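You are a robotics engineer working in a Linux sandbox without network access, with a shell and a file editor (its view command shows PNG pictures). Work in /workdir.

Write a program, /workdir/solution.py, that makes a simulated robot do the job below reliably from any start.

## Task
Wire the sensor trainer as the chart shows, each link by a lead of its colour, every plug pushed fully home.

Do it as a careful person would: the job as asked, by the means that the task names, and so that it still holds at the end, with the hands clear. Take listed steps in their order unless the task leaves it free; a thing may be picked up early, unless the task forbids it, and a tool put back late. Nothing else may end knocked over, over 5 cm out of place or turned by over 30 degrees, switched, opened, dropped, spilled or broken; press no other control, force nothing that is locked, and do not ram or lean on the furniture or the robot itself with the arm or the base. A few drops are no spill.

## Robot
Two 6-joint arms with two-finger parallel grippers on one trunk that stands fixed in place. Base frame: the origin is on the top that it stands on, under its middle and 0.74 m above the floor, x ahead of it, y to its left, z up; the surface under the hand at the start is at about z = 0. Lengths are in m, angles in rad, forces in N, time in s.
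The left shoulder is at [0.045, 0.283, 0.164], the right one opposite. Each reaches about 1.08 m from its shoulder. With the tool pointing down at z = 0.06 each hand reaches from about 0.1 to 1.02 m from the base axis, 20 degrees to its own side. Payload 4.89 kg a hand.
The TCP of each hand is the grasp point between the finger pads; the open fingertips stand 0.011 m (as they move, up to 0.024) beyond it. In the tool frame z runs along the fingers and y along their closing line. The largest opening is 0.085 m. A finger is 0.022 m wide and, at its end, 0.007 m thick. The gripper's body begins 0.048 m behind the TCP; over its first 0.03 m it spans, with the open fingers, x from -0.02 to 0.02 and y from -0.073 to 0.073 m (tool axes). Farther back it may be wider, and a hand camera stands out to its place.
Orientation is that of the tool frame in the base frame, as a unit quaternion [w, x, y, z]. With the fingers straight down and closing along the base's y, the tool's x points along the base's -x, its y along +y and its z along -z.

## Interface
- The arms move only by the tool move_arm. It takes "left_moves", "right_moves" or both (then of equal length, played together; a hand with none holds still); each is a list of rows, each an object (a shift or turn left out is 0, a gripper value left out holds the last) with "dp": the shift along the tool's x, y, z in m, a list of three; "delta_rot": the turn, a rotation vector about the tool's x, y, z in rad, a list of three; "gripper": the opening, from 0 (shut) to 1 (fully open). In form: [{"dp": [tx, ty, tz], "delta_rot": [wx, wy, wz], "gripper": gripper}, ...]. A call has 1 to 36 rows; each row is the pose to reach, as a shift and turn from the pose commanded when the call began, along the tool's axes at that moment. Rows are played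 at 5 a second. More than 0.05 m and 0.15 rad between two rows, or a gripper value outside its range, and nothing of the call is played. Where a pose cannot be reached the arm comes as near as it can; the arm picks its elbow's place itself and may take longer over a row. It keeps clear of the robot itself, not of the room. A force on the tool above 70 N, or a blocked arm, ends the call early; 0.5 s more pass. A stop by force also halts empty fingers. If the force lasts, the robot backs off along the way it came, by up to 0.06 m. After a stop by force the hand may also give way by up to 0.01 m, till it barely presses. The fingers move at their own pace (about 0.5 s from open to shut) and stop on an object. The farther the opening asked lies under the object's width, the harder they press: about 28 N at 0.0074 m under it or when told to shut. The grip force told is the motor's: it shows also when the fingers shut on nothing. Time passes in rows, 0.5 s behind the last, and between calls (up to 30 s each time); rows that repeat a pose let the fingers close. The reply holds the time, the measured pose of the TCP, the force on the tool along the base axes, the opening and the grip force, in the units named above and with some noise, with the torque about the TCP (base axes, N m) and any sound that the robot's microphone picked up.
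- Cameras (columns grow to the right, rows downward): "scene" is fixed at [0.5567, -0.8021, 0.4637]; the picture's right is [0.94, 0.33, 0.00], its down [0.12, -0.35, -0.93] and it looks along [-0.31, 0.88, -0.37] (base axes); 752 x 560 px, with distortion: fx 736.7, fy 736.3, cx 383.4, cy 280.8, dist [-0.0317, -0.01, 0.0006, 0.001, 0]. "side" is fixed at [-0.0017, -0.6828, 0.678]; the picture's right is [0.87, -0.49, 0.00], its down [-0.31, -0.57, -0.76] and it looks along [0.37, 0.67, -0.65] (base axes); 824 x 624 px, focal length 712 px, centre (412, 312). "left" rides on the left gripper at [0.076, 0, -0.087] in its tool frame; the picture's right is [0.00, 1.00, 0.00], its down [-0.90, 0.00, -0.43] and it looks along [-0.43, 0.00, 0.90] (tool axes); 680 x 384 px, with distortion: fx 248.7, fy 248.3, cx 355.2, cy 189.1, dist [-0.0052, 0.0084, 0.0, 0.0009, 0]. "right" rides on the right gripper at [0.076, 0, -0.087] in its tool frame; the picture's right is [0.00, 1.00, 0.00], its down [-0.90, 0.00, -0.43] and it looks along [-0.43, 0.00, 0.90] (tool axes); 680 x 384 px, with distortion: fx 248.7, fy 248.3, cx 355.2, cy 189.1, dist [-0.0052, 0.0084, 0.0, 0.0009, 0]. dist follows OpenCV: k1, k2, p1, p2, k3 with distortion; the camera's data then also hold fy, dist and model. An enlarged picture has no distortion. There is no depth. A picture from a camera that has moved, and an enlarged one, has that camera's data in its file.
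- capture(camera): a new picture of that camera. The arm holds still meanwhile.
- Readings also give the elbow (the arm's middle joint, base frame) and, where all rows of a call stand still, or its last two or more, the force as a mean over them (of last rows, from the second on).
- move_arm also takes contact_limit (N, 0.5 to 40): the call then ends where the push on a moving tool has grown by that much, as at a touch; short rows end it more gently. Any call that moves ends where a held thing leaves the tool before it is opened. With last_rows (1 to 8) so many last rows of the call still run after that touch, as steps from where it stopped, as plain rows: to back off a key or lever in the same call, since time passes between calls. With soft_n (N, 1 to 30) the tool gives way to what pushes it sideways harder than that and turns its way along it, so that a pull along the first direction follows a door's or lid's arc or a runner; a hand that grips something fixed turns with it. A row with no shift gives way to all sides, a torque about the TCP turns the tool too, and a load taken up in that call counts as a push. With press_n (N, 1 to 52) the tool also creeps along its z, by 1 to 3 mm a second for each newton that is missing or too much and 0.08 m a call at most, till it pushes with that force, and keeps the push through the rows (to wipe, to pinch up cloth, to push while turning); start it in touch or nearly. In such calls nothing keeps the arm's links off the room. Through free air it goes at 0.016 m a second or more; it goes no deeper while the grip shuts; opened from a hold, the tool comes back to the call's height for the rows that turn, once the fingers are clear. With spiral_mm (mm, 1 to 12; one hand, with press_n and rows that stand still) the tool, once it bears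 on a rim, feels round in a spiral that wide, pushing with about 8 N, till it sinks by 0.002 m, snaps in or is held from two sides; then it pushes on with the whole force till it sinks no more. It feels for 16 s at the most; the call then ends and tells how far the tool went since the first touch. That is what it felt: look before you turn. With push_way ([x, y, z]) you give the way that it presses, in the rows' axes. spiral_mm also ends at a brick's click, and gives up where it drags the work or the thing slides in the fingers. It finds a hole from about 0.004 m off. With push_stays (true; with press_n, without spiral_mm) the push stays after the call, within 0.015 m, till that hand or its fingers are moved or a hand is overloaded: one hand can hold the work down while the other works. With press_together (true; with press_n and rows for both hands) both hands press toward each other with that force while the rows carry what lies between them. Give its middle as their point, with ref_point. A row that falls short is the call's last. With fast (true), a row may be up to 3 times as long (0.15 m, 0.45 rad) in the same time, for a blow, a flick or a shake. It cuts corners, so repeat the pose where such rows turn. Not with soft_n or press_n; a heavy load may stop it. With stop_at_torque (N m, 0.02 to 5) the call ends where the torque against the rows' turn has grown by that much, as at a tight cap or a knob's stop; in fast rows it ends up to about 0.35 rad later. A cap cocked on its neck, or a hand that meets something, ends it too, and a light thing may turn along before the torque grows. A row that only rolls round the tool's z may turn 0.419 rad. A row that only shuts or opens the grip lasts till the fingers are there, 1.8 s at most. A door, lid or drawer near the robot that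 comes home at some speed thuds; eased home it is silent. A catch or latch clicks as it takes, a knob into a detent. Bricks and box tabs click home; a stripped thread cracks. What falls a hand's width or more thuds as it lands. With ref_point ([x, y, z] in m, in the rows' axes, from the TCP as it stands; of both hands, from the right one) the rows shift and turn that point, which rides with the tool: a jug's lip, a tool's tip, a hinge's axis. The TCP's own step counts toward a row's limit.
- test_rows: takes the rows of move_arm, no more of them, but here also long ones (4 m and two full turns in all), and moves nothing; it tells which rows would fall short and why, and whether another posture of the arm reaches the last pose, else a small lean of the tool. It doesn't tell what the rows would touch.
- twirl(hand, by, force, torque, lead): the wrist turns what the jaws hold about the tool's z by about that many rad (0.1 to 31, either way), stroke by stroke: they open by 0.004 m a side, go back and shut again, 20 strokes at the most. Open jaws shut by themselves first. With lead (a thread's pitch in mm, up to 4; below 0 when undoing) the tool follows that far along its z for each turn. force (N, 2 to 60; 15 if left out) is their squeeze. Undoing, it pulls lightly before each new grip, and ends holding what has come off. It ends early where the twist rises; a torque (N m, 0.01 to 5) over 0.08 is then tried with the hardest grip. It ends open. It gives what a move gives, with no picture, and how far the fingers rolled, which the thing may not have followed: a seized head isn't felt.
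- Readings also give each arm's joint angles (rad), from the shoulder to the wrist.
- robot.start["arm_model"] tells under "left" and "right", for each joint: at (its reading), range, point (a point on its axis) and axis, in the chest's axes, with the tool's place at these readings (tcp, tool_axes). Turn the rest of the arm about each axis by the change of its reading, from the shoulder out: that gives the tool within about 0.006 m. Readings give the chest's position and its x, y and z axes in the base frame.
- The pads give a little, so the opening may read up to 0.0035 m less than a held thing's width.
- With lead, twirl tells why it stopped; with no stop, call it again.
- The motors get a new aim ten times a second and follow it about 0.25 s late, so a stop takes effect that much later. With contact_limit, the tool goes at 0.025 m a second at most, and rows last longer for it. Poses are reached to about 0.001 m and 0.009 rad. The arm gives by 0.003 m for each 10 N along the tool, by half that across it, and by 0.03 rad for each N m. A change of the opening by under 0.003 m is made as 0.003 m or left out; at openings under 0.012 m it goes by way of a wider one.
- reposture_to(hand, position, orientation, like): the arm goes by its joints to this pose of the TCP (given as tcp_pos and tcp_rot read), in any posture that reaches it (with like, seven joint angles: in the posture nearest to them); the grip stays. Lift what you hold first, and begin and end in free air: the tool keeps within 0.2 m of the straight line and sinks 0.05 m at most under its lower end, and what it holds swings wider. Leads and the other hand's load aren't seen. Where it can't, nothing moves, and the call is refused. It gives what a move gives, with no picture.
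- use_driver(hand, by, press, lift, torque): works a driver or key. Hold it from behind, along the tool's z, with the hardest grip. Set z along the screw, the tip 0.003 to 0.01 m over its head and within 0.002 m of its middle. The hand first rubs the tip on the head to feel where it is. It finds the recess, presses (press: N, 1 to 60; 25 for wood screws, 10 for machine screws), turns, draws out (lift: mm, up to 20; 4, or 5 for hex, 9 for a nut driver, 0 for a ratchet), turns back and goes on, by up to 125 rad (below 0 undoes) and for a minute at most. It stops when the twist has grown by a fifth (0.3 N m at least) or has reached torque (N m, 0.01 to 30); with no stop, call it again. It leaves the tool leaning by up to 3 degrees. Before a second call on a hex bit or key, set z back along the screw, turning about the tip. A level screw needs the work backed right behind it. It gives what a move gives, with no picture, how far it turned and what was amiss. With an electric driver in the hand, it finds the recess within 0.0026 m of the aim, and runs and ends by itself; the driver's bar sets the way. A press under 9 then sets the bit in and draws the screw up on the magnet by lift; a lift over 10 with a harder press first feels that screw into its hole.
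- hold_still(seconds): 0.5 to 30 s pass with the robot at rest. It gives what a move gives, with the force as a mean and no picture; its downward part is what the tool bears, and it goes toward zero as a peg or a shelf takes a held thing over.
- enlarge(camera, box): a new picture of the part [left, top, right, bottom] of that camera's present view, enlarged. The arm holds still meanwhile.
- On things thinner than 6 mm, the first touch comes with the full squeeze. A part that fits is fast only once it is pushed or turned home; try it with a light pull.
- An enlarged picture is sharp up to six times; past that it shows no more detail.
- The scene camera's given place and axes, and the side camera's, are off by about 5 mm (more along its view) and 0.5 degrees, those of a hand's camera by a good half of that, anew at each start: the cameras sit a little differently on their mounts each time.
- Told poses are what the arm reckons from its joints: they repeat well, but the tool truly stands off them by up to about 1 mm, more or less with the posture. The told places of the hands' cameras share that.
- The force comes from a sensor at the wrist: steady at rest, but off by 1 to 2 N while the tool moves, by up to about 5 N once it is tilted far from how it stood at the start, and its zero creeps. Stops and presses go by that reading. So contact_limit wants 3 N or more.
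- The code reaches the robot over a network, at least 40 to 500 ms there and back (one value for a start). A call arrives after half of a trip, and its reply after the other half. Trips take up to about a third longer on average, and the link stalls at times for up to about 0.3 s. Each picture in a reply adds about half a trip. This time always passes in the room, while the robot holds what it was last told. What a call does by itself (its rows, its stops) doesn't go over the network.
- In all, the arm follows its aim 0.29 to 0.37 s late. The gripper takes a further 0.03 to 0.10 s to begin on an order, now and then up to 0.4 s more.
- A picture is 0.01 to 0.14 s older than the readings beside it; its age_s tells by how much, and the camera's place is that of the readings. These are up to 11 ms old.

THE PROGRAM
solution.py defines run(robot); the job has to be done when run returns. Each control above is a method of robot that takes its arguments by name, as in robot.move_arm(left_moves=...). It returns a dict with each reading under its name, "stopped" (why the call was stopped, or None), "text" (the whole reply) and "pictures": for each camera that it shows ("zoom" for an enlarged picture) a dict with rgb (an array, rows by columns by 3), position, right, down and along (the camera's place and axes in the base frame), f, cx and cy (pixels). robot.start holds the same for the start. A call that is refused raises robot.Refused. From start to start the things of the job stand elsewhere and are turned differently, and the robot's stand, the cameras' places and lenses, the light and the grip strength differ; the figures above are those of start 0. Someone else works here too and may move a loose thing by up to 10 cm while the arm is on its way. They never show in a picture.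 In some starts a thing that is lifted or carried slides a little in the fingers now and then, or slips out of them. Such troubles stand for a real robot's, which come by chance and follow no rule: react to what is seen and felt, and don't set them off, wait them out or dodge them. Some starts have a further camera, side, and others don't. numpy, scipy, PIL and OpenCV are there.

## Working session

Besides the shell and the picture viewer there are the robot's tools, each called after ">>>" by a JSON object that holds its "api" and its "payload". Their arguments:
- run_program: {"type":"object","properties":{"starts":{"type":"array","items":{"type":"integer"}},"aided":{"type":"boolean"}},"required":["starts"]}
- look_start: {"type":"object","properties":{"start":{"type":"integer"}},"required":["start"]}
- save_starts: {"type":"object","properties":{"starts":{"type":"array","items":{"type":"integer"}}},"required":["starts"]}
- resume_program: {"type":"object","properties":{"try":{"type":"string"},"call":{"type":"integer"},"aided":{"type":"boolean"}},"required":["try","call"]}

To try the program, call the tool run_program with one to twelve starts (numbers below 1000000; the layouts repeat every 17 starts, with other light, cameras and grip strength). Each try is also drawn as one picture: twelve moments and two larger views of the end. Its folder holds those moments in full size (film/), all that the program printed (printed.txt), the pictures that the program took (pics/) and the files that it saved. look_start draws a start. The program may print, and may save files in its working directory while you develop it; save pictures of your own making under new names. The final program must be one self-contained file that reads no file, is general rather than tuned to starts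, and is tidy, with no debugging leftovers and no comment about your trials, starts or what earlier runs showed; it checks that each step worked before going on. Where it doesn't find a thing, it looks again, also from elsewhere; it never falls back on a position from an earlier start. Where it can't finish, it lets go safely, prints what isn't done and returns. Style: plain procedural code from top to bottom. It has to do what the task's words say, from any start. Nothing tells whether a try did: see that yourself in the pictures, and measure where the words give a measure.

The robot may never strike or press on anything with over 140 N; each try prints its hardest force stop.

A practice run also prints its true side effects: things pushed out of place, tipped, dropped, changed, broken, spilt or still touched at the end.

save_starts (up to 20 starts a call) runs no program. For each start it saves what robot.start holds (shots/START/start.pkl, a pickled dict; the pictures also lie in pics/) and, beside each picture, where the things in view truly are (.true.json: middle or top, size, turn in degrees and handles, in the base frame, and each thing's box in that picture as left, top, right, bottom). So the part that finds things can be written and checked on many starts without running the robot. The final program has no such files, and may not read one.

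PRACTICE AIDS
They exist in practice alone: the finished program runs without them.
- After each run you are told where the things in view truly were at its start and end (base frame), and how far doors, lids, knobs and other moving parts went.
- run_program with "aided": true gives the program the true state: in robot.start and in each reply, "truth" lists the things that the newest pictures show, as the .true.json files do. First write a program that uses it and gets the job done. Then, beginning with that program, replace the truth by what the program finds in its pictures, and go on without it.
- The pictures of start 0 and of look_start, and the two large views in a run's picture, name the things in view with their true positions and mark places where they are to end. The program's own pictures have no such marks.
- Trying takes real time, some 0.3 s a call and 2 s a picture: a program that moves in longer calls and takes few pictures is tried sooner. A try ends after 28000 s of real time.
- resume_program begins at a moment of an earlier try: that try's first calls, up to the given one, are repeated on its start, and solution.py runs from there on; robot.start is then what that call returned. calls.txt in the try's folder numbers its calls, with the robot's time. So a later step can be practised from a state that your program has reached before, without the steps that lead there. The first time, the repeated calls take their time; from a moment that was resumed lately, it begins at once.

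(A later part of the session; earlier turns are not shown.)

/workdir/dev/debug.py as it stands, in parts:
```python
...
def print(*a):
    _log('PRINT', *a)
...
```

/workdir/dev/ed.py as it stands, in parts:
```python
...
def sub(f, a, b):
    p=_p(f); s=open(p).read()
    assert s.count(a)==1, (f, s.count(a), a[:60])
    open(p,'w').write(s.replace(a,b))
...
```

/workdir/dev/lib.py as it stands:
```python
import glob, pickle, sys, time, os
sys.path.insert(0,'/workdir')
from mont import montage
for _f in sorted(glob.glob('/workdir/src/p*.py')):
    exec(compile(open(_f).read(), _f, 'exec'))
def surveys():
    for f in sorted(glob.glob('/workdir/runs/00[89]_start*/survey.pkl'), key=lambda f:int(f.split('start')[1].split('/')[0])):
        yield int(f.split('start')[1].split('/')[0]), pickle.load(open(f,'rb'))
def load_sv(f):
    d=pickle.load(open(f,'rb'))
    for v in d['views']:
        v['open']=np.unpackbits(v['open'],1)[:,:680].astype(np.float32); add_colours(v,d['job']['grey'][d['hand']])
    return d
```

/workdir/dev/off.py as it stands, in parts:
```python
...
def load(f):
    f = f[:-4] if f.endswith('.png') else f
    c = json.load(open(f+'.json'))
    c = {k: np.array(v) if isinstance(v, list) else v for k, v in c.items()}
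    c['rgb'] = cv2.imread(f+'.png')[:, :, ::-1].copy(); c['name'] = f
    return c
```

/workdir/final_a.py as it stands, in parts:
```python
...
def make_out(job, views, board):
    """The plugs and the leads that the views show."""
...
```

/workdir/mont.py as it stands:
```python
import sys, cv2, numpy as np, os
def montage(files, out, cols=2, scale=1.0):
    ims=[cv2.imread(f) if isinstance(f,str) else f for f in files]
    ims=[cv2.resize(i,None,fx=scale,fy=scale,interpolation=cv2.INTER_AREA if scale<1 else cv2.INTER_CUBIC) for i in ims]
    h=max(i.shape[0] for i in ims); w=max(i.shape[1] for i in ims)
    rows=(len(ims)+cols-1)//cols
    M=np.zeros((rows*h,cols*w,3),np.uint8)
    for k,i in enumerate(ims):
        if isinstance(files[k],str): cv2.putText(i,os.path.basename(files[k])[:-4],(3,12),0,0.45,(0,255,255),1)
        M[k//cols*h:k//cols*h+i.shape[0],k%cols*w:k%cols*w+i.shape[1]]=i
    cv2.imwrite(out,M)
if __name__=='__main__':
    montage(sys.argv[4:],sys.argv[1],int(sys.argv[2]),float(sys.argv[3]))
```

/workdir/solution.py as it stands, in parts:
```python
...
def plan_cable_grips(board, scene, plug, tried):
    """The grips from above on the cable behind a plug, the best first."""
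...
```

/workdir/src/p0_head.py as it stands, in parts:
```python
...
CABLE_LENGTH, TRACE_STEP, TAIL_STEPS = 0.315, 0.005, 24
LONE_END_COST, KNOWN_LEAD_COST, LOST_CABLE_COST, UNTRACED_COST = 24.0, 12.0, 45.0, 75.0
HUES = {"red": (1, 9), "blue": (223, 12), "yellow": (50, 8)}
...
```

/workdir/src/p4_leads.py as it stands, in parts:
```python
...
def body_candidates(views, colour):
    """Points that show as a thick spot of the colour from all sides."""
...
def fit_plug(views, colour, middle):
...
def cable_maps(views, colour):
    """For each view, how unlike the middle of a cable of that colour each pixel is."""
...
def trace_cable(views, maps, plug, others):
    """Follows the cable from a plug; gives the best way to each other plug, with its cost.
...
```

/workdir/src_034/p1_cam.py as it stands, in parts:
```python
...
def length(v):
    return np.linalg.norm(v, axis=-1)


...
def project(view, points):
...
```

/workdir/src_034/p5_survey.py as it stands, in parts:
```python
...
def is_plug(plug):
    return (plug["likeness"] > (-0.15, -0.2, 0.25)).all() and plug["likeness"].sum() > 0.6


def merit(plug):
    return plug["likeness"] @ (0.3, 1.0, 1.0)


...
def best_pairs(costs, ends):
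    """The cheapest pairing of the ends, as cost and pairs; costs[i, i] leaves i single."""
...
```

```bash
cd /workdir && grep -E "SURVEY|leads|PRINT|CONNECT|plug [0-9] blue|HOME" runs/036_start16/log.txt | sed -e 's/ TRUE.*//' -e 's/ hd.*lk/ lk/' | awk '/SURVEY 6/{f=1} /SURVEY 13/{f=0} f' | cut -c1-130; echo; grep -E "SURVEY|leads|PRINT|CONNECT|plug [0-9] yellow  |HOME" runs/036_start17/log.txt | sed -e 's/ TRUE.*//' | awk '/SURVEY 15/{f=1} /SURVEY 21/{f=0} f' | cut -c1-130
```

```text
[256 592s] SURVEY 6 right
[256 592s]    plug 2 blue BUZZER [426, -224, 54] lk [-0.57, -0.0, 0.68]
[256 592s]    plug 3 blue  [338, -185, 9] lk [0.61, 0.17, 0.74]
[256 592s]    plug 4 blue  [289, -252, 9] lk [0.51, 0.15, 0.74]
[256 592s]    plug 5 blue  [359, -222, 10] lk [0.65, 0.07, 0.73]
[256 592s]   leads [(0, 1, 7.5, 310), (3, 5, 7.0, 320), (2, 4, 6.9, 315), (7, 10, 6.4, 315), (6, 8, 10.3, 320)]
[256 592s] CONNECT OUT 2 
[274 657s]   HOME depth 11.0 xy [-0.8, -0.2] F [-1.2, -3.6, 6.1]
[290 690s] SURVEY 7 right
[290 690s]    plug 2 blue BUZZER [426, -224, 54] lk [-0.45, -0.01, 0.71]
[290 690s]    plug 3 blue OUT 2 [482, -54, 54] lk [-0.13, 0.16, 0.75]
[290 690s]    plug 4 blue  [339, -185, 9] lk [0.62, 0.17, 0.74]
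[290 690s]    plug 5 blue  [360, -223, 10] lk [0.58, 0.17, 0.74]
[290 690s]   leads [(0, 1, 8.5, 315), (3, 5, 28.2, 345), (2, 4, 18.4, 345), (7, 9, 6.6, 315), (6, 8, 10.0, 310)]
[290 690s] PRINT BUZZER to OUT 2: the two plugs do not seem to be on one lead.
[302 728s] SURVEY 8 right
[302 728s]    plug 2 blue BUZZER [426, -224, 54] lk [-0.38, 0.0, 0.71]
[302 728s]    plug 3 blue OUT 2 [482, -54, 54] lk [-0.13, 0.16, 0.77]
[302 728s]    plug 4 blue  [338, -185, 9] lk [0.64, 0.17, 0.74]
[302 728s]    plug 5 blue  [360, -223, 10] lk [0.59, 0.16, 0.76]
[302 728s]   leads [(0, 1, 8.5, 315), (3, 4, 29.4, 345), (2, 5, 17.5, 345), (7, 9, 6.4, 310), (6, 8, 10.1, 310)]
[302 728s] PRINT BUZZER to OUT 2: the two plugs do not seem to be on one lead.
[314 764s] SURVEY 9 right
[314 764s]    plug 2 blue BUZZER [426, -224, 54] lk [-0.57, -0.0, 0.63]
[314 764s]    plug 3 blue OUT 2 [482, -54, 54] lk [-0.16, 0.17, 0.68]
[314 764s]    plug 4 blue  [339, -185, 9] lk [0.6, 0.17, 0.74]
[314 764s]    plug 5 blue  [360, -223, 10] lk [0.58, 0.16, 0.73]
[314 764s]   leads [(0, 1, 8.9, 315), (3, 5, 26.7, 345), (2, 4, 27.4, 345), (9, 11, 15.1, 310), (7, 10, 7.0, 315), (6, 8, 10.3, 31
[338 840s] SURVEY 10 right
[338 840s]    plug 2 blue BUZZER [426, -224, 54] lk [-0.53, 0.02, 0.72]
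[338 840s]    plug 3 blue  [339, -185, 9] lk [0.64, 0.16, 0.74]
[338 840s]    plug 4 blue  [359, -223, 10] lk [0.61, 0.17, 0.74]
[338 840s]    plug 5 blue  [302, -93, 13] lk [0.57, 0.18, 0.69]
[338 840s]   leads [(0, 1, 7.5, 315), (3, 4, 40.5, 315), (2, 5, 7.1, 320), (7, 9, 6.6, 315), (6, 8, 10.5, 310)]
[338 840s] CONNECT OUT 2 
[356 899s]   HOME depth 11.1 xy [0.5, -0.2] F [-1.1, -3.6, 5.1]
[372 934s] SURVEY 11 right
[372 934s]    plug 2 blue BUZZER [426, -224, 54] lk [-0.55, -0.01, 0.69]
[372 934s]    plug 3 blue OUT 2 [482, -54, 54] lk [-0.22, 0.17, 0.72]
[372 934s]    plug 4 blue  [360, -223, 10] lk [0.61, 0.17, 0.75]
[372 934s]    plug 5 blue  [339, -185, 9] lk [0.59, 0.16, 0.74]
[372 934s]   leads [(0, 1, 8.5, 315), (3, 5, 28.0, 345), (2, 4, 18.0, 345), (7, 10, 6.8, 320), (6, 8, 10.2, 310)]
[372 934s] PRINT BUZZER to OUT 2: the two plugs do not seem to be on one lead.
[384 966s] SURVEY 12 right
[384 966s]    plug 2 blue BUZZER [426, -224, 54] lk [-0.47, -0.01, 0.71]
[384 966s]    plug 3 blue OUT 2 [482, -54, 54] lk [-0.3, 0.12, 0.77]
[384 966s]    plug 4 blue  [339, -185, 9] lk [0.57, 0.16, 0.74]
[384 966s]    plug 5 blue  [359, -223, 10] lk [0.54, 0.16, 0.74]
[384 966s]   leads [(0, 1, 8.2, 310), (3, 5, 27.6, 345), (2, 4, 18.6, 345), (9, 11, 12.6, 310), (7, 10, 6.0, 315), (6, 8, 9.6, 310
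[384 966s] PRINT BUZZER to OUT 2: the two plugs do not seem to be on one lead.

[575 1298s] SURVEY 15 left
[575 1298s]   leads [(0, 1, 11.8, 320), (4, 5, 6.0, 315), (2, 3, 6.0, 315), (8, 9, 7.6, 310), (6, 7, 9.3, 315)]
[575 1298s] PRINT LIGHT to IN 3: the loose end for IN 3 is not found.
[587 1328s] SURVEY 16 left
[587 1328s]   leads [(0, 1, 13.2, 320), (3, 5, 6.5, 315), (2, 4, 6.1, 315), (8, 9, 7.9, 310), (6, 7, 10.1, 325)]
[587 1328s] PRINT LIGHT to IN 3: the loose end for IN 3 is not found.
[599 1354s] SURVEY 17 left
[599 1354s]   leads [(0, 1, 14.3, 320), (3, 5, 6.8, 315), (2, 4, 6.2, 315), (8, 9, 7.4, 320), (6, 7, 9.8, 310)]
[599 1354s] CONNECT LIGHT REPLUG
[615 1416s]   HOME depth 11.7 xy [-0.6, -0.5] F [-2.6, -1.1, 10.3]
[631 1444s] SURVEY 18 left
[631 1444s]   leads [(0, 1, 12.0, 315), (3, 5, 6.5, 315), (2, 4, 6.2, 315), (8, 9, 7.9, 310), (6, 7, 9.9, 315)]
[631 1444s] PRINT LIGHT to IN 3: the loose end for IN 3 is not found.
[643 1475s] SURVEY 19 left
[643 1475s]   leads [(0, 1, 9.7, 315), (4, 5, 5.9, 315), (2, 3, 6.0, 315), (8, 9, 7.7, 310), (6, 7, 10.2, 320)]
[643 1475s] PRINT LIGHT to IN 3: the loose end for IN 3 is not found.
[655 1505s] SURVEY 20 left
[655 1505s]   leads [(0, 1, 11.3, 320), (3, 5, 6.5, 315), (2, 4, 6.0, 315), (8, 9, 7.6, 315), (6, 7, 9.7, 310)]
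[655 1505s] CONNECT LIGHT REPLUG
[671 1571s]   HOME depth 11.1 xy [0.1, -0.5] F [-2.1, -1.3, 10.6]
```

View /workdir/runs/036_start16/sv07.jpg

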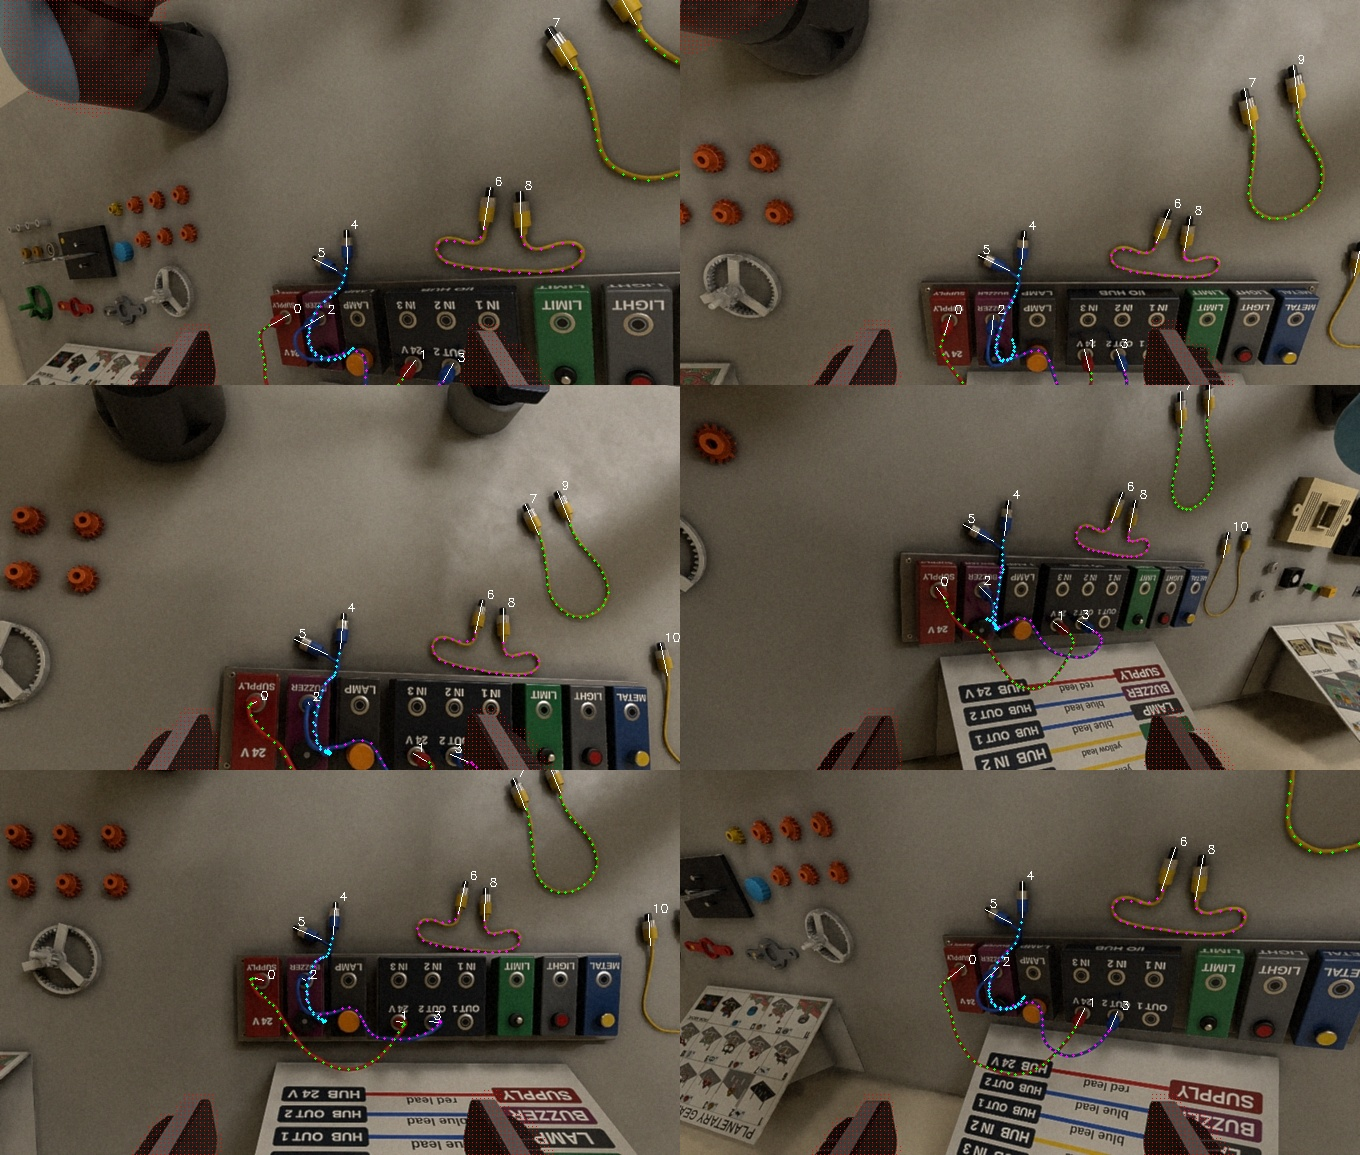

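View /workdir/runs/036_start17/sv15.jpg

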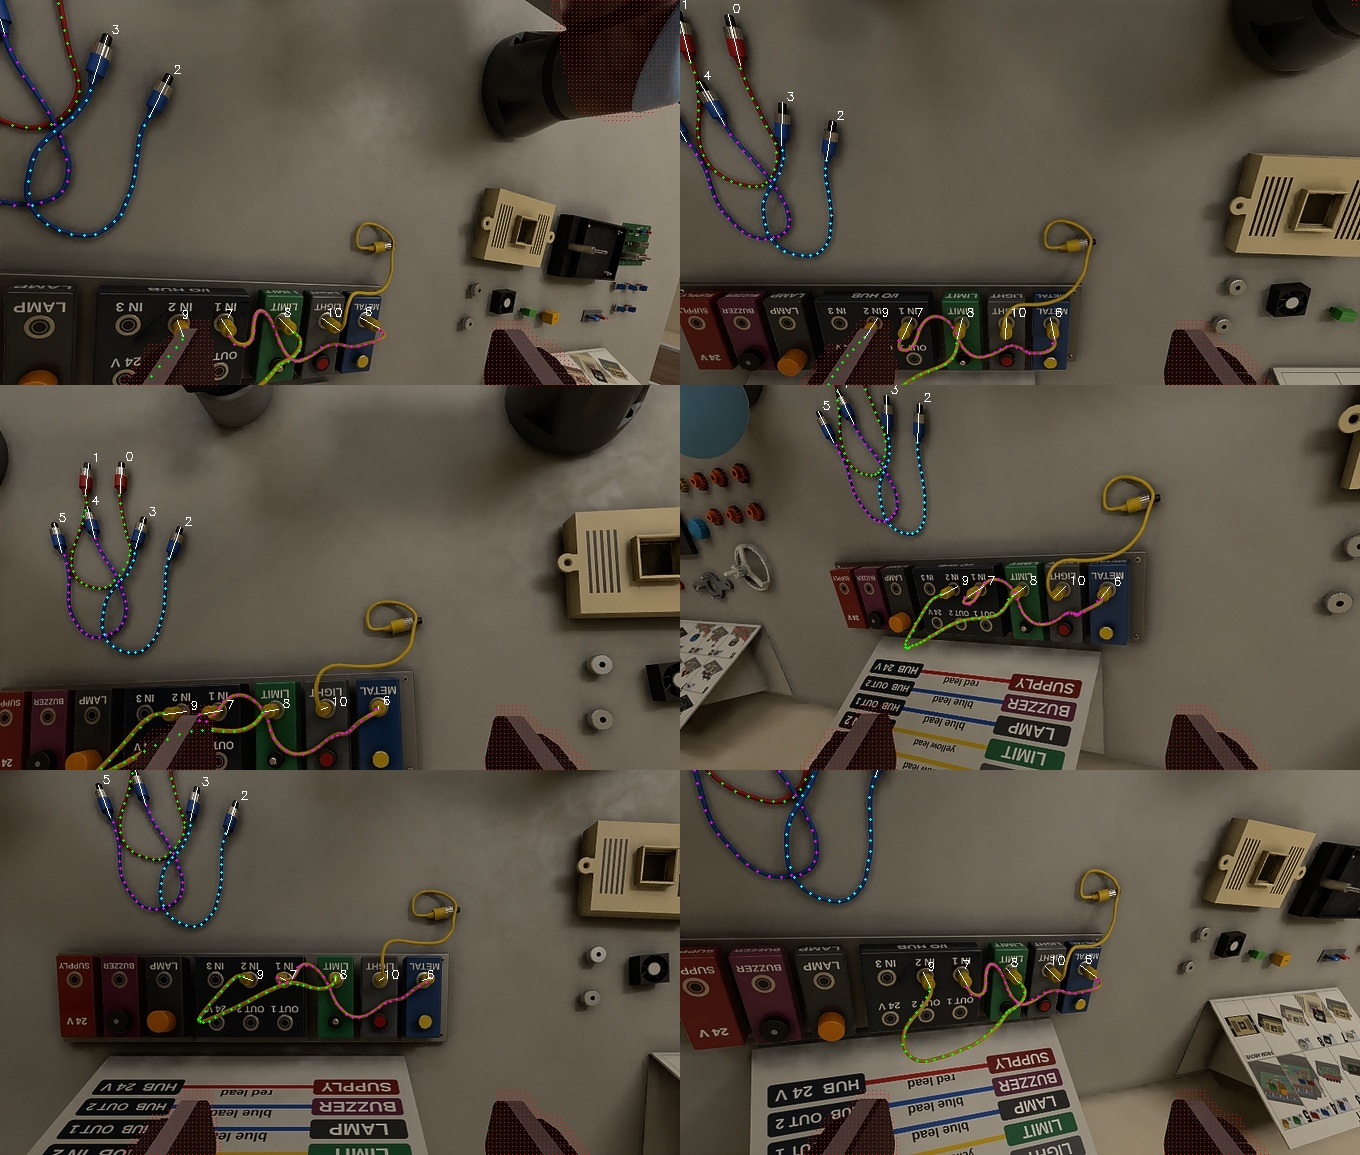

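```bash
cd /workdir && cat > dev/pairs.py <<'P'
import os; os.environ['OMP_NUM_THREADS']='1'; os.environ['OPENBLAS_NUM_THREADS']='1'
exec(open('/workdir/dev/lib.py').read()); cv2.setNumThreads(1)
def work(f):
    d=pickle.load(open(f,'rb')); colour='yellow' if d['hand']=='left' else 'blue'
    plugs=[p for p in d['plugs'] if p['colour']==colour]; leads=[l for l in d['leads'] if l['colour']==colour]
    made=[frozenset(l[:2]) for l in d['job'].get('made',[]) if l[2]==colour]
    if len(plugs)-2*len(made)<3: return None
    if 2*len(leads)==len(plugs) and max(l['cost'] for l in leads if frozenset(l['sockets']) not in made)<9: return None
    d=load_sv(f); maps=cable_maps(d['views'],colour)
    c=np.array([[t[0] for t in trace_cable(d['views'],maps,p,plugs)] for p in plugs])
    return f,np.minimum(c,c.T),[{k:p[k] for k in ('socket','likeness','middle')} for p in plugs],d['job']['links'],d['job']['made']
if __name__=='__main__':
    from multiprocessing import Pool
    fs=sorted(f for r in ('026','027','033','035','036') for f in glob.glob(f'/workdir/runs/{r}_start*/sv*.pkl'))
    out=[r for r in Pool(2).map(work,fs,4) if r]; print(len(fs),len(out)); pickle.dump(out,open('/tmp/pairs.pkl','wb'))
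P
time python3 dev/pairs.py
cat > dev/pairs2.py <<'P'
exec(open('/workdir/dev/lib.py').read())
def pairing(c,plugs,links,made,g):
    costs=np.diag([LONE_END_COST*(1.2 if p["socket"] else min(2.2*merit(p)-1.1,1.2)) for p in plugs])
    known={frozenset(l[:2]):-100.0 if l in made else KNOWN_LEAD_COST for l in links}
    for i,j in itertools.combinations(range(len(plugs)),2):
        costs[i,j]=min(g(c[i,j]),known.get(frozenset((plugs[i]['socket'],plugs[j]['socket'])),LOST_CABLE_COST))
    return sorted(best_pairs(costs,list(range(len(plugs))))[1])
for f,c,plugs,links,made in pickle.load(open('/tmp/pairs.pkl','rb')):
    a=pairing(c,plugs,links,made,lambda x:x); b=pairing(c,plugs,links,made,lambda x:min(x,3*x-32))
    if a!=b:
        s=lambda P:[(plugs[i]['socket'] or i,plugs[j]['socket'] or j,round(float(c[i,j]),1)) for i,j in P]
        print(f[14:],s(a),'->',s(b))
P
python3 dev/pairs2.py
python3 - <<'P'
exec(open('/workdir/dev/lib.py').read())
out=[]
for k in (15,16,18,19):
    d=load_sv(f'/workdir/runs/036_start17/sv{k}.pkl'); b=d['job']['board']['left']
    tr=[t['centre'] for t in d['truth'] if t['name'].startswith('yellow plug') and 'centre' in t and abs(t['centre'][2]-0.054)>0.002]
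    print(k,tr)
    for s in body_candidates(d['views'],'yellow'):
        if tr and length(s-tr[0])<0.03:
            p=fit_plug(d['views'],'yellow',s); print('  ',s.round(3),p['middle'].round(3),p['axis'].round(2),p['likeness'].round(2),is_plug(p))
    if tr and k in (15,18): out+=[cv2.resize((255*(cv2.getRectSubPix(v['rgb'][...,::-1].copy(),(100,100),tuple(project(v,np.array(tr[0])).tolist()))/255.)**0.6).astype(np.uint8),None,fx=2,fy=2) for v in d['views']]
montage(out,'/tmp/a.png',6)
P
```

```text
814 241
027_start73/sv02.pkl [(0, 3, 39.5), (1, 2, 13.2)] -> [(0, 2, 40.6), (1, 3, 12.1)]
033_start1095/sv09.pkl [('METAL', 3, 38.2), (1, 2, 6.9), (4, 5, 14.5)] -> [('METAL', 2, 63.7), (1, 4, 6.9), (3, 5, 9.0)]
035_start11/sv04.pkl [(0, 3, 5.9), (1, 2, 7.9)] -> [(0, 3, 5.9), (2, 4, 6.6)]
035_start13/sv02.pkl [(0, 1, 9.1), (2, 4, 7.0)] -> [(0, 3, 7.3), (2, 4, 7.0)]
035_start6/sv03.pkl [(0, 3, 13.3), (1, 2, 15.4)] -> [(0, 1, 29.0), (2, 3, 6.2)]
036_start16/sv07.pkl [('BUZZER', 2, 18.4), ('OUT 2', 3, 28.2)] -> [('BUZZER', 'OUT 2', 10.5), (2, 3, 45.1)]
036_start16/sv08.pkl [('BUZZER', 3, 17.5), ('OUT 2', 2, 29.4)] -> [('BUZZER', 'OUT 2', 11.0), (2, 3, 46.1)]
036_start16/sv09.pkl [('BUZZER', 2, 27.4), ('OUT 2', 3, 26.7)] -> [('BUZZER', 'OUT 2', 9.7), (2, 3, 49.3)]
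036_start16/sv11.pkl [('BUZZER', 2, 18.0), ('OUT 2', 3, 28.0)] -> [('BUZZER', 'OUT 2', 9.6), (2, 3, 45.9)]
036_start16/sv12.pkl [('BUZZER', 2, 18.6), ('OUT 2', 3, 27.6)] -> [('BUZZER', 'OUT 2', 9.9), (2, 3, 46.5)]
036_start16/sv13.pkl [('BUZZER', 3, 18.4), ('OUT 2', 2, 29.1)] -> [('BUZZER', 'OUT 2', 10.2), (2, 3, 45.3)]
036_start16/sv15.pkl [('BUZZER', 2, 19.1), ('OUT 2', 3, 25.7)] -> [('BUZZER', 'OUT 2', 9.5), (2, 3, 46.1)]
036_start16/sv16.pkl [('BUZZER', 3, 18.2), ('OUT 2', 2, 29.5)] -> [('BUZZER', 'OUT 2', 10.2), (2, 3, 46.1)]
036_start16/sv17.pkl [('BUZZER', 3, 18.7), ('OUT 2', 2, 25.7)] -> [('BUZZER', 'OUT 2', 9.5), (2, 3, 47.8)]
036_start16/sv19.pkl [('BUZZER', 3, 22.9), ('OUT 2', 2, 26.6)] -> [('BUZZER', 'OUT 2', 8.8), (2, 3, 56.3)]
15 [[0.333, 0.206, 0.008]]
   [0.336 0.199 0.008] [0.336 0.199 0.008] [-0.21  0.95 -0.21] [-0.64 -0.07  0.84] False
   [0.338 0.189 0.006] [0.337 0.196 0.006] [ 0.3  -0.35 -0.88] [-0.88 -0.26  0.76] False
16 [[0.333, 0.206, 0.008]]
   [0.336 0.198 0.008] [0.336 0.199 0.007] [-0.18  0.96 -0.21] [-0.55 -0.09  0.87] False
   [0.338 0.187 0.008] [0.336 0.197 0.005] [ 0.08 -0.27 -0.96] [-0.71 -0.25  0.83] False
18 [[0.366, 0.202, 0.008]]
   [0.369 0.196 0.008] [0.369 0.195 0.008] [-0.23  0.97 -0.06] [-0.32  0.06  0.83] False
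   [0.37  0.186 0.006] [0.369 0.194 0.005] [ 0.1  -0.11 -0.99] [-0.5  -0.21  0.82] False
   [0.371 0.182 0.016] [0.373 0.193 0.008] [ 0.81 -0.5   0.31] [-0.35  0.14  0.67] False
19 [[0.366, 0.202, 0.008]]
   [0.369 0.196 0.008] [0.368 0.196 0.008] [-0.21  0.97 -0.08] [-0.16  0.08  0.81] False
   [0.37  0.182 0.016] [0.372 0.193 0.009] [ 0.8  -0.53  0.28] [-0.45  0.15  0.68] False
real	6m11.161s
user	11m46.553s
sys	0m8.410s
```

View /tmp/a.png

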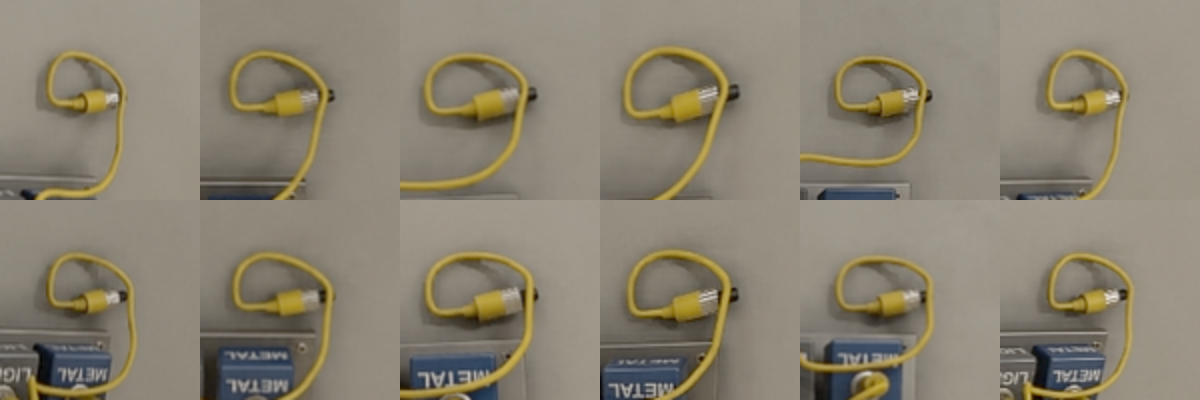

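```bash
cd /workdir && sed -i 's/costs\[i,j\]=min(g(c\[i,j\]),/costs[i,j]=min(g(c[i,j]) if plugs[i]["socket"] else c[i,j],/' dev/pairs2.py && cat >> dev/pairs2.py <<'P'
    for i,j in itertools.combinations(range(len(plugs)),2):
        if any({plugs[i]['socket'],plugs[j]['socket']}==set(l[:2]) and l not in made for l in links) and (i,j) not in b:
            print('REJECTED',f[14:],round(c[i,j],1),[(plugs[m]['socket'] or m,plugs[n]['socket'] or n,round(float(c[m,n]),1)) for m,n in b])
P
python3 dev/pairs2.py | cut -c1-150; sed -n '/^def pair_up/,/^def make_out/p' src/p5_survey.py
```

```text
REJECTED 033_start1095/sv10.pkl 55.6 [('METAL', 3, 58.5), ('IN 1', 5, 7.5), (2, 4, 7.0)]
REJECTED 033_start1095/sv11.pkl 55.3 [('METAL', 4, 62.0), ('IN 1', 5, 9.3), (2, 3, 7.1)]
REJECTED 033_start1095/sv12.pkl 55.2 [('METAL', 4, 58.0), ('IN 1', 5, 7.9), (2, 3, 7.0)]
036_start16/sv07.pkl [('BUZZER', 2, 18.4), ('OUT 2', 3, 28.2)] -> [('BUZZER', 'OUT 2', 10.5), (2, 3, 45.1)]
036_start16/sv08.pkl [('BUZZER', 3, 17.5), ('OUT 2', 2, 29.4)] -> [('BUZZER', 'OUT 2', 11.0), (2, 3, 46.1)]
036_start16/sv09.pkl [('BUZZER', 2, 27.4), ('OUT 2', 3, 26.7)] -> [('BUZZER', 'OUT 2', 9.7), (2, 3, 49.3)]
036_start16/sv11.pkl [('BUZZER', 2, 18.0), ('OUT 2', 3, 28.0)] -> [('BUZZER', 'OUT 2', 9.6), (2, 3, 45.9)]
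036_start16/sv12.pkl [('BUZZER', 2, 18.6), ('OUT 2', 3, 27.6)] -> [('BUZZER', 'OUT 2', 9.9), (2, 3, 46.5)]
036_start16/sv13.pkl [('BUZZER', 3, 18.4), ('OUT 2', 2, 29.1)] -> [('BUZZER', 'OUT 2', 10.2), (2, 3, 45.3)]
036_start16/sv15.pkl [('BUZZER', 2, 19.1), ('OUT 2', 3, 25.7)] -> [('BUZZER', 'OUT 2', 9.5), (2, 3, 46.1)]
036_start16/sv16.pkl [('BUZZER', 3, 18.2), ('OUT 2', 2, 29.5)] -> [('BUZZER', 'OUT 2', 10.2), (2, 3, 46.1)]
036_start16/sv17.pkl [('BUZZER', 3, 18.7), ('OUT 2', 2, 25.7)] -> [('BUZZER', 'OUT 2', 9.5), (2, 3, 47.8)]
036_start16/sv19.pkl [('BUZZER', 3, 22.9), ('OUT 2', 2, 26.6)] -> [('BUZZER', 'OUT 2', 8.8), (2, 3, 56.3)]
def pair_up(job, views, colour, plugs):
    """Joins plugs into leads by following their cables."""
    maps = cable_maps(views, colour)
    traces = [trace_cable(views, maps, plug, plugs) for plug in plugs]
    costs = np.diag([LONE_END_COST * (1.2 if plug["socket"] else min(2.2 * merit(plug) - 1.1, 1.2))
                     for plug in plugs])
    known = {frozenset(link[:2]): -100.0 if link in job["made"] else KNOWN_LEAD_COST
             for link in job["links"]}
    leads = {}
    for first, second in itertools.combinations(range(len(plugs)), 2):
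        ends = plugs[first], plugs[second]
        (cost, cable), (back_cost, back) = traces[first][second], traces[second][first]
        leads[first, second] = {"colour": colour, "ends": ends, "cost": min(cost, back_cost),
                                "cable": cable if cost <= back_cost else back[::-1],
                                "sockets": frozenset(end["socket"] for end in ends) - {None}}
        costs[first, second] = min(cost, back_cost,
                                   known.get(leads[first, second]["sockets"], LOST_CABLE_COST))
    return [leads[pair] for pair in best_pairs(costs, list(range(len(plugs))))[1]]


def make_out(job, views, board):
```

```bash
cd /workdir && cat > /tmp/e.py <<'P'
import sys; sys.path.insert(0,'/workdir/dev')
from ed import *
sub('p5_survey','''    """Joins plugs into leads by following their cables."""''','''    """Joins plugs into leads by following their cables.

    A clean trace from a seated plug weighs more than the others.
    """''')
sub('p5_survey','''        leads[first, second] = {"colour": colour, "ends": ends, "cost": min(cost, back_cost),
                                "cable": cable if cost <= back_cost else back[::-1],
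                                "sockets": frozenset(end["socket"] for end in ends) - {None}}
        costs[first, second] = min(cost, back_cost,
                                   known.get(leads[first, second]["sockets"], LOST_CABLE_COST))
''','''        if back_cost < cost:
            cost, cable = back_cost, back[::-1]
        sockets = frozenset(end["socket"] for end in ends) - {None}
        leads[first, second] = {"colour": colour, "ends": ends, "cost": cost, "cable": cable,
                                "sockets": sockets}
        bonus = 2 * max(CLEAN_TRACE_COST - cost, 0) if sockets else 0.0
        costs[first, second] = min(cost - bonus, known.get(sockets, LOST_CABLE_COST))
''')
sub('p0_head','LONE_END_COST, KNOWN_LEAD_COST, LOST_CABLE_COST, UNTRACED_COST = 24.0, 12.0, 45.0, 75.0',
 'KNOWN_LEAD_COST, CLEAN_TRACE_COST, LONE_END_COST = 12.0, 16.0, 24.0\nLOST_CABLE_COST, UNTRACED_COST = 45.0, 75.0')
P
grep -q CLEAN_TRACE_COST src/p0_head.py || python3 /tmp/e.py; ./build.sh final && cp solution.py final_b.py && diff final_a.py solution.py; grep -n -E "_log|pickle|open\(|truth" solution.py; python3 - <<'P'
exec(open('/workdir/dev/lib.py').read())
for f in ('036_start16/sv07','033_start1095/sv10','036_start12/sv01'):
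    d=load_sv(f'/workdir/runs/{f}.pkl'); b=d['job']['board'][d['hand']]; sc=make_out(d['job'],d['views'],b)
    print(f,[(l['colour'],sorted(l['sockets']),round(float(l['cost']),1)) for l in sc['leads']],[len(plan_cable_grips(b,sc,p,[])) for p in sc['plugs'] if not p['socket']])
P
grep -A12 "DRAW OUT" runs/036_start18/log.txt | cut -c1-140
```

```text
1560 solution.py
42,43c42,44
< CABLE_LENGTH, TRACE_STEP = 0.315, 0.005
< LONE_END_COST, KNOWN_LEAD_COST, LOST_CABLE_COST, UNTRACED_COST = 24.0, 12.0, 45.0, 75.0
---
> CABLE_LENGTH, TRACE_STEP, TAIL_STEPS = 0.315, 0.005, 24
> KNOWN_LEAD_COST, CLEAN_TRACE_COST, LONE_END_COST = 12.0, 16.0, 24.0
> LOST_CABLE_COST, UNTRACED_COST = 45.0, 75.0
47c48
< GRIP_DEPTH, PAD_CLEARANCE, RELEASE_OPENING = 0.0085, 0.0058, 0.025
---
> GRIP_DEPTH, PAD_CLEARANCE, RELEASE_OPENING, CABLE_OPENING = 0.0085, 0.0058, 0.025, 0.018
79a81,84
> class NoRoom(Trouble):
>     """The fingers do not fit in there."""
> 
> 
612c617,620
<     """Follows the cable from a plug; gives the best way to each other plug, with its cost."""
---
>     """Follows the cable from a plug; gives the best way to each other plug, with its cost.
> 
>     The cable's first stretch is noted as the plug's tail.
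>     """
632a641,642
>         if count == TAIL_STEPS:
>             plug["tail"] = paths[costs.argmin()]
722c732,735
<     """Joins plugs into leads by following their cables."""
---
>     """Joins plugs into leads by following their cables.
> 
>     A clean trace from a seated plug weighs more than the others.
>     """
733,737c746,752
<         leads[first, second] = {"colour": colour, "ends": ends, "cost": min(cost, back_cost),
<                                 "cable": cable if cost <= back_cost else back[::-1],
<                                 "sockets": frozenset(end["socket"] for end in ends) - {None}}
<         costs[first, second] = min(cost, back_cost,
<                                    known.get(leads[first, second]["sockets"], LOST_CABLE_COST))
---
>         if back_cost < cost:
>             cost, cable = back_cost, back[::-1]
>         sockets = frozenset(end["socket"] for end in ends) - {None}
>         leads[first, second] = {"colour": colour, "ends": ends, "cost": cost, "cable": cable,
>                                 "sockets": sockets}
>         bonus = 2 * max(CLEAN_TRACE_COST - cost, 0) if sockets else 0.0
>         costs[first, second] = min(cost - bonus, known.get(sockets, LOST_CABLE_COST))
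828a844,856
> def lead_of(scene, plug):
>     """The lead that a plug belongs to; a stand-in where its cable was not traced."""
>     return next((lead for lead in scene["leads"] if any(end is plug for end in lead["ends"])),
>                 {"ends": (plug,), "sockets": {plug["socket"]} - {None}, "cost": UNTRACED_COST})
> 
> 
> def other_leads(scene, plug):
>     """The obstacles that do not belong to a plug's own lead."""
>     own = lead_of(scene, plug)["ends"]
>     return obstacles([other for other in scene["plugs"] if all(end is not other for end in own)],
>                      [lead for lead in scene["leads"] if lead["ends"] is not own], plug)
> 
> 
890a919,931
> def hindrance(board, things, model, grip, tried):
>     """A cost for what is in a grip's way, and for its likeness to grips tried in vain."""
>     shifts = np.outer([0.0, 0.008, 0.02, 0.04, 0.07], grip["outward"])
>     return crowding(board, things, model, grip["position"], grip["axes"], shifts) + sum(
>         6 * np.exp(-8 * ((old["axes"] - grip["axes"]) ** 2).sum())
>         for old in tried if length(old["position"] - grip["position"]) < 0.015)
> 
> 
> def best_first(grips, max_cost):
>     return sorted((grip for grip in grips if grip["cost"] < max_cost),
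>                   key=lambda grip: grip["cost"])
> 
> 
892c933
<     """The grips on a plug, the best first; those like the ones tried in vain come late."""
---
>     """The grips on a plug, the best first."""
901,906c942
<                 shifts = np.outer([0.0, 0.008, 0.02, 0.04, 0.07], grip["outward"])
<                 grip["cost"] += crowding(board, things, model, grip["position"], grip["axes"],
<                                          shifts)
<                 for old in tried:
<                     if length(old["position"] - grip["position"]) < 0.015:
<                         grip["cost"] += 6 * np.exp(-8 * ((old["axes"] - grip["axes"]) ** 2).sum())
---
>                 grip["cost"] += hindrance(board, things, model, grip, tried)
908,909c944,962
<     return sorted((grip for grip in grips if grip["cost"] < max_cost),
<                   key=lambda grip: grip["cost"])
---
>     return best_first(grips, max_cost)
> 
> 
> def plan_cable_grips(board, scene, plug, tried):
>     """The grips from above on the cable behind a plug, the best first."""
>     tail, things = plug["tail"], obstacles(scene["plugs"], scene["leads"], None)
>     things = things[length(things[:, None, :3] - tail[2:]).min(1) > TRACE_STEP]
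>     model, grips = hand_model(CABLE_OPENING), []
>     for index in range(3, TAIL_STEPS - 3):
>         point, way = tail[index], unit(tail[index + 2] - tail[index - 2])
>         tips = max(point[2] - GRIP_DEPTH, floor_under(board, point) + 5e-4)
>         bearing = np.arctan2(way[1], way[0])
>         flip = np.pi * np.round(bearing / np.pi)
>         grip = {"position": np.r_[point[:2], tips + PAD_CORNER[2]], "outward": Z,
>                 "axes": attitude(0.0, 0.0, bearing - flip), "flip": flip,
>                 "from_tip": PLUG_END + index * TRACE_STEP}
>         grip["cost"] = hindrance(board, things, model, grip, tried) + 0.3 * index + 9 * way[2] ** 2
>         grips.append(grip)
>     return best_first(grips, TIGHT_GRIP)
949c1002
<         raise Trouble(f"there is no room for the fingers at the {plug['colour']} plug")
---
>         raise NoRoom(f"there is no room for the fingers at the {plug['colour']} plug")
1220a1274,1296
> def draw_out(job, hand, scene, plug, anchor):
>     """Takes a plug that the fingers cannot get at to a clear spot by its cable."""
>     board = job["board"][hand]
>     grip = reachable_grip(job, hand, plan_cable_grips(board, scene, plug, job["tried"]))
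>     if grip is None:
>         raise OutOfReach(f"the {hand} hand gets at neither the {plug['colour']} plug nor its cable")
>     job["tried"].append(grip)
>     if not move(job, hand, way_down(grip), CABLE_OPENING, 0.03):
>         raise Trouble("the way to the cable is blocked")
>     move(job, hand, [approach(grip, 0.0)], step=0.003, contact_limit=8)
>     move(job, hand, [tool_pose(job, hand)], 0.0, rest=4)
>     if job["reading"][hand + "_gripper_width"] < CABLE_RADIUS / 2:
>         raise Trouble("the cable is not between the fingers")
>     tip, heading = clear_spots(board, other_leads(scene, plug), anchor)[0]
>     axes = attitude(0.0, 0.0, np.clip(heading - grip["flip"], -2.0, 2.0))
>     poses = [(off_shoulder(grip["position"], 0.22), grip["axes"]), (off_shoulder(tip, 0.22), axes)]
>     if not move(job, hand, poses, step=0.015, contact_limit=10):
>         move(job, hand, [approach(grip, 0.03)], step=0.015, contact_limit=20)
>         raise Trouble("the cable is caught")
>     move(job, hand, [(off_shoulder(tip, grip["from_tip"] + 0.02), axes),
>                      (off_shoulder(tip + 0.09 * turn(Z * heading) @ X, 0.045), axes)], step=0.008)
> 
> 
1362,1367d1437
< def lead_of(scene, plug):
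<     """The lead that a plug belongs to; a stand-in where its cable was not traced."""
<     return next((lead for lead in scene["leads"] if any(end is plug for end in lead["ends"])),
<                 {"ends": (plug,), "sockets": {plug["socket"]} - {None}, "cost": UNTRACED_COST})
< 
< 
1388,1394d1457
< def other_leads(scene, plug):
<     """The obstacles that do not belong to a plug's own lead."""
<     own = lead_of(scene, plug)["ends"]
<     return obstacles([other for other in scene["plugs"] if all(end is not other for end in own)],
<                      [lead for lead in scene["leads"] if lead["ends"] is not own], plug)
< 
< 
1400c1463,1469
<     held = pick(job, hand, scene, plug, EASY_GRIP if second else TIGHT_GRIP)
---
>     try:
>         held = pick(job, hand, scene, plug, EASY_GRIP if second else TIGHT_GRIP)
>     except (NoRoom, OutOfReach):
>         if not plug["socket"] and job["setbacks"][link] % 3 == 2:
>             draw_out(job, hand, scene, plug, anchor)
>             job["streak"] = 0
>         raise
036_start16/sv07 [('red', ['24 V', 'SUPPLY'], 8.5), ('blue', [], 45.1), ('blue', ['BUZZER', 'OUT 2'], 10.5), ('yellow', [], 6.6), ('yellow', [], 10.0)] [9, 9, 14, 18, 13, 18, 18]
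033_start1095/sv10 [('red', ['24 V', 'SUPPLY'], 12.9), ('blue', ['LAMP', 'OUT 1'], 10.8), ('blue', ['BUZZER', 'OUT 2'], 52.1), ('yellow', [], 7.0), ('yellow', ['IN 1'], 7.5), ('yellow', ['METAL'], 58.5)] [18, 17, 17, 11]
036_start12/sv01 [('red', [], 8.6), ('blue', [], 6.2), ('blue', [], 8.9), ('yellow', [], 6.8), ('yellow', [], 6.8), ('yellow', [], 10.4)] [18, 18, 14, 18, 18, 14, 8, 18, 12, 18, 14, 18]
[297 662s] PRINT DRAW OUT yellow  [323, 255, 10] hd 66 tilt 87 lk [0.52, 0.12, 0.75] TRUE err [-0.3, 1.9, 1.9] hd 243 tilt 87
[297 662s]   CABLE GRIPS [([366.6, 361.3, 54.8], 3, 7.0), ([368.6, 356.9, 53.4], 3, 8.0)]
[299 667s]      draw [365.2, 361.4, 83.1] 0.018 0.0 [-0.1, 0.0, 0.3]
[300 670s]      draw [367.0, 361.0, 54.7] 0.018 0.0 [0.0, 0.1, 0.5]
[301 672s]      draw [366.9, 361.1, 54.7] 0.0024 37.8 [0.0, 0.4, 0.5]
[301 672s]   SPOT [216.6, 185.9, 0.9] 0.5
[302 688s]      draw [239.8, 186.2, 219.9] 0.0024 38.2 [1.0, 0.6, -0.8]
[303 694s]      draw [295.2, 228.9, 44.8] 0.0024 38.1 [0.0, 0.0, 0.1]
[303 694s] PRINT METAL to IN 1: there is no room for the fingers at the yellow plug.
[319 725s] SURVEY 10 left
[319 725s]    plug 0 red  [267, -192, 8] hd 3 tilt 89 lk [0.44, 0.16, 0.77]
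[319 725s]    plug 1 red  [269, -244, 8] hd 4 tilt 90 lk [0.42, 0.16, 0.76]
[319 725s]    plug 2 blue  [258, -37, 9] hd -26 tilt 87 lk [0.57, 0.16, 0.83] TRUE err [1.0, 1.2, 0.9] hd -25 tilt 90
```

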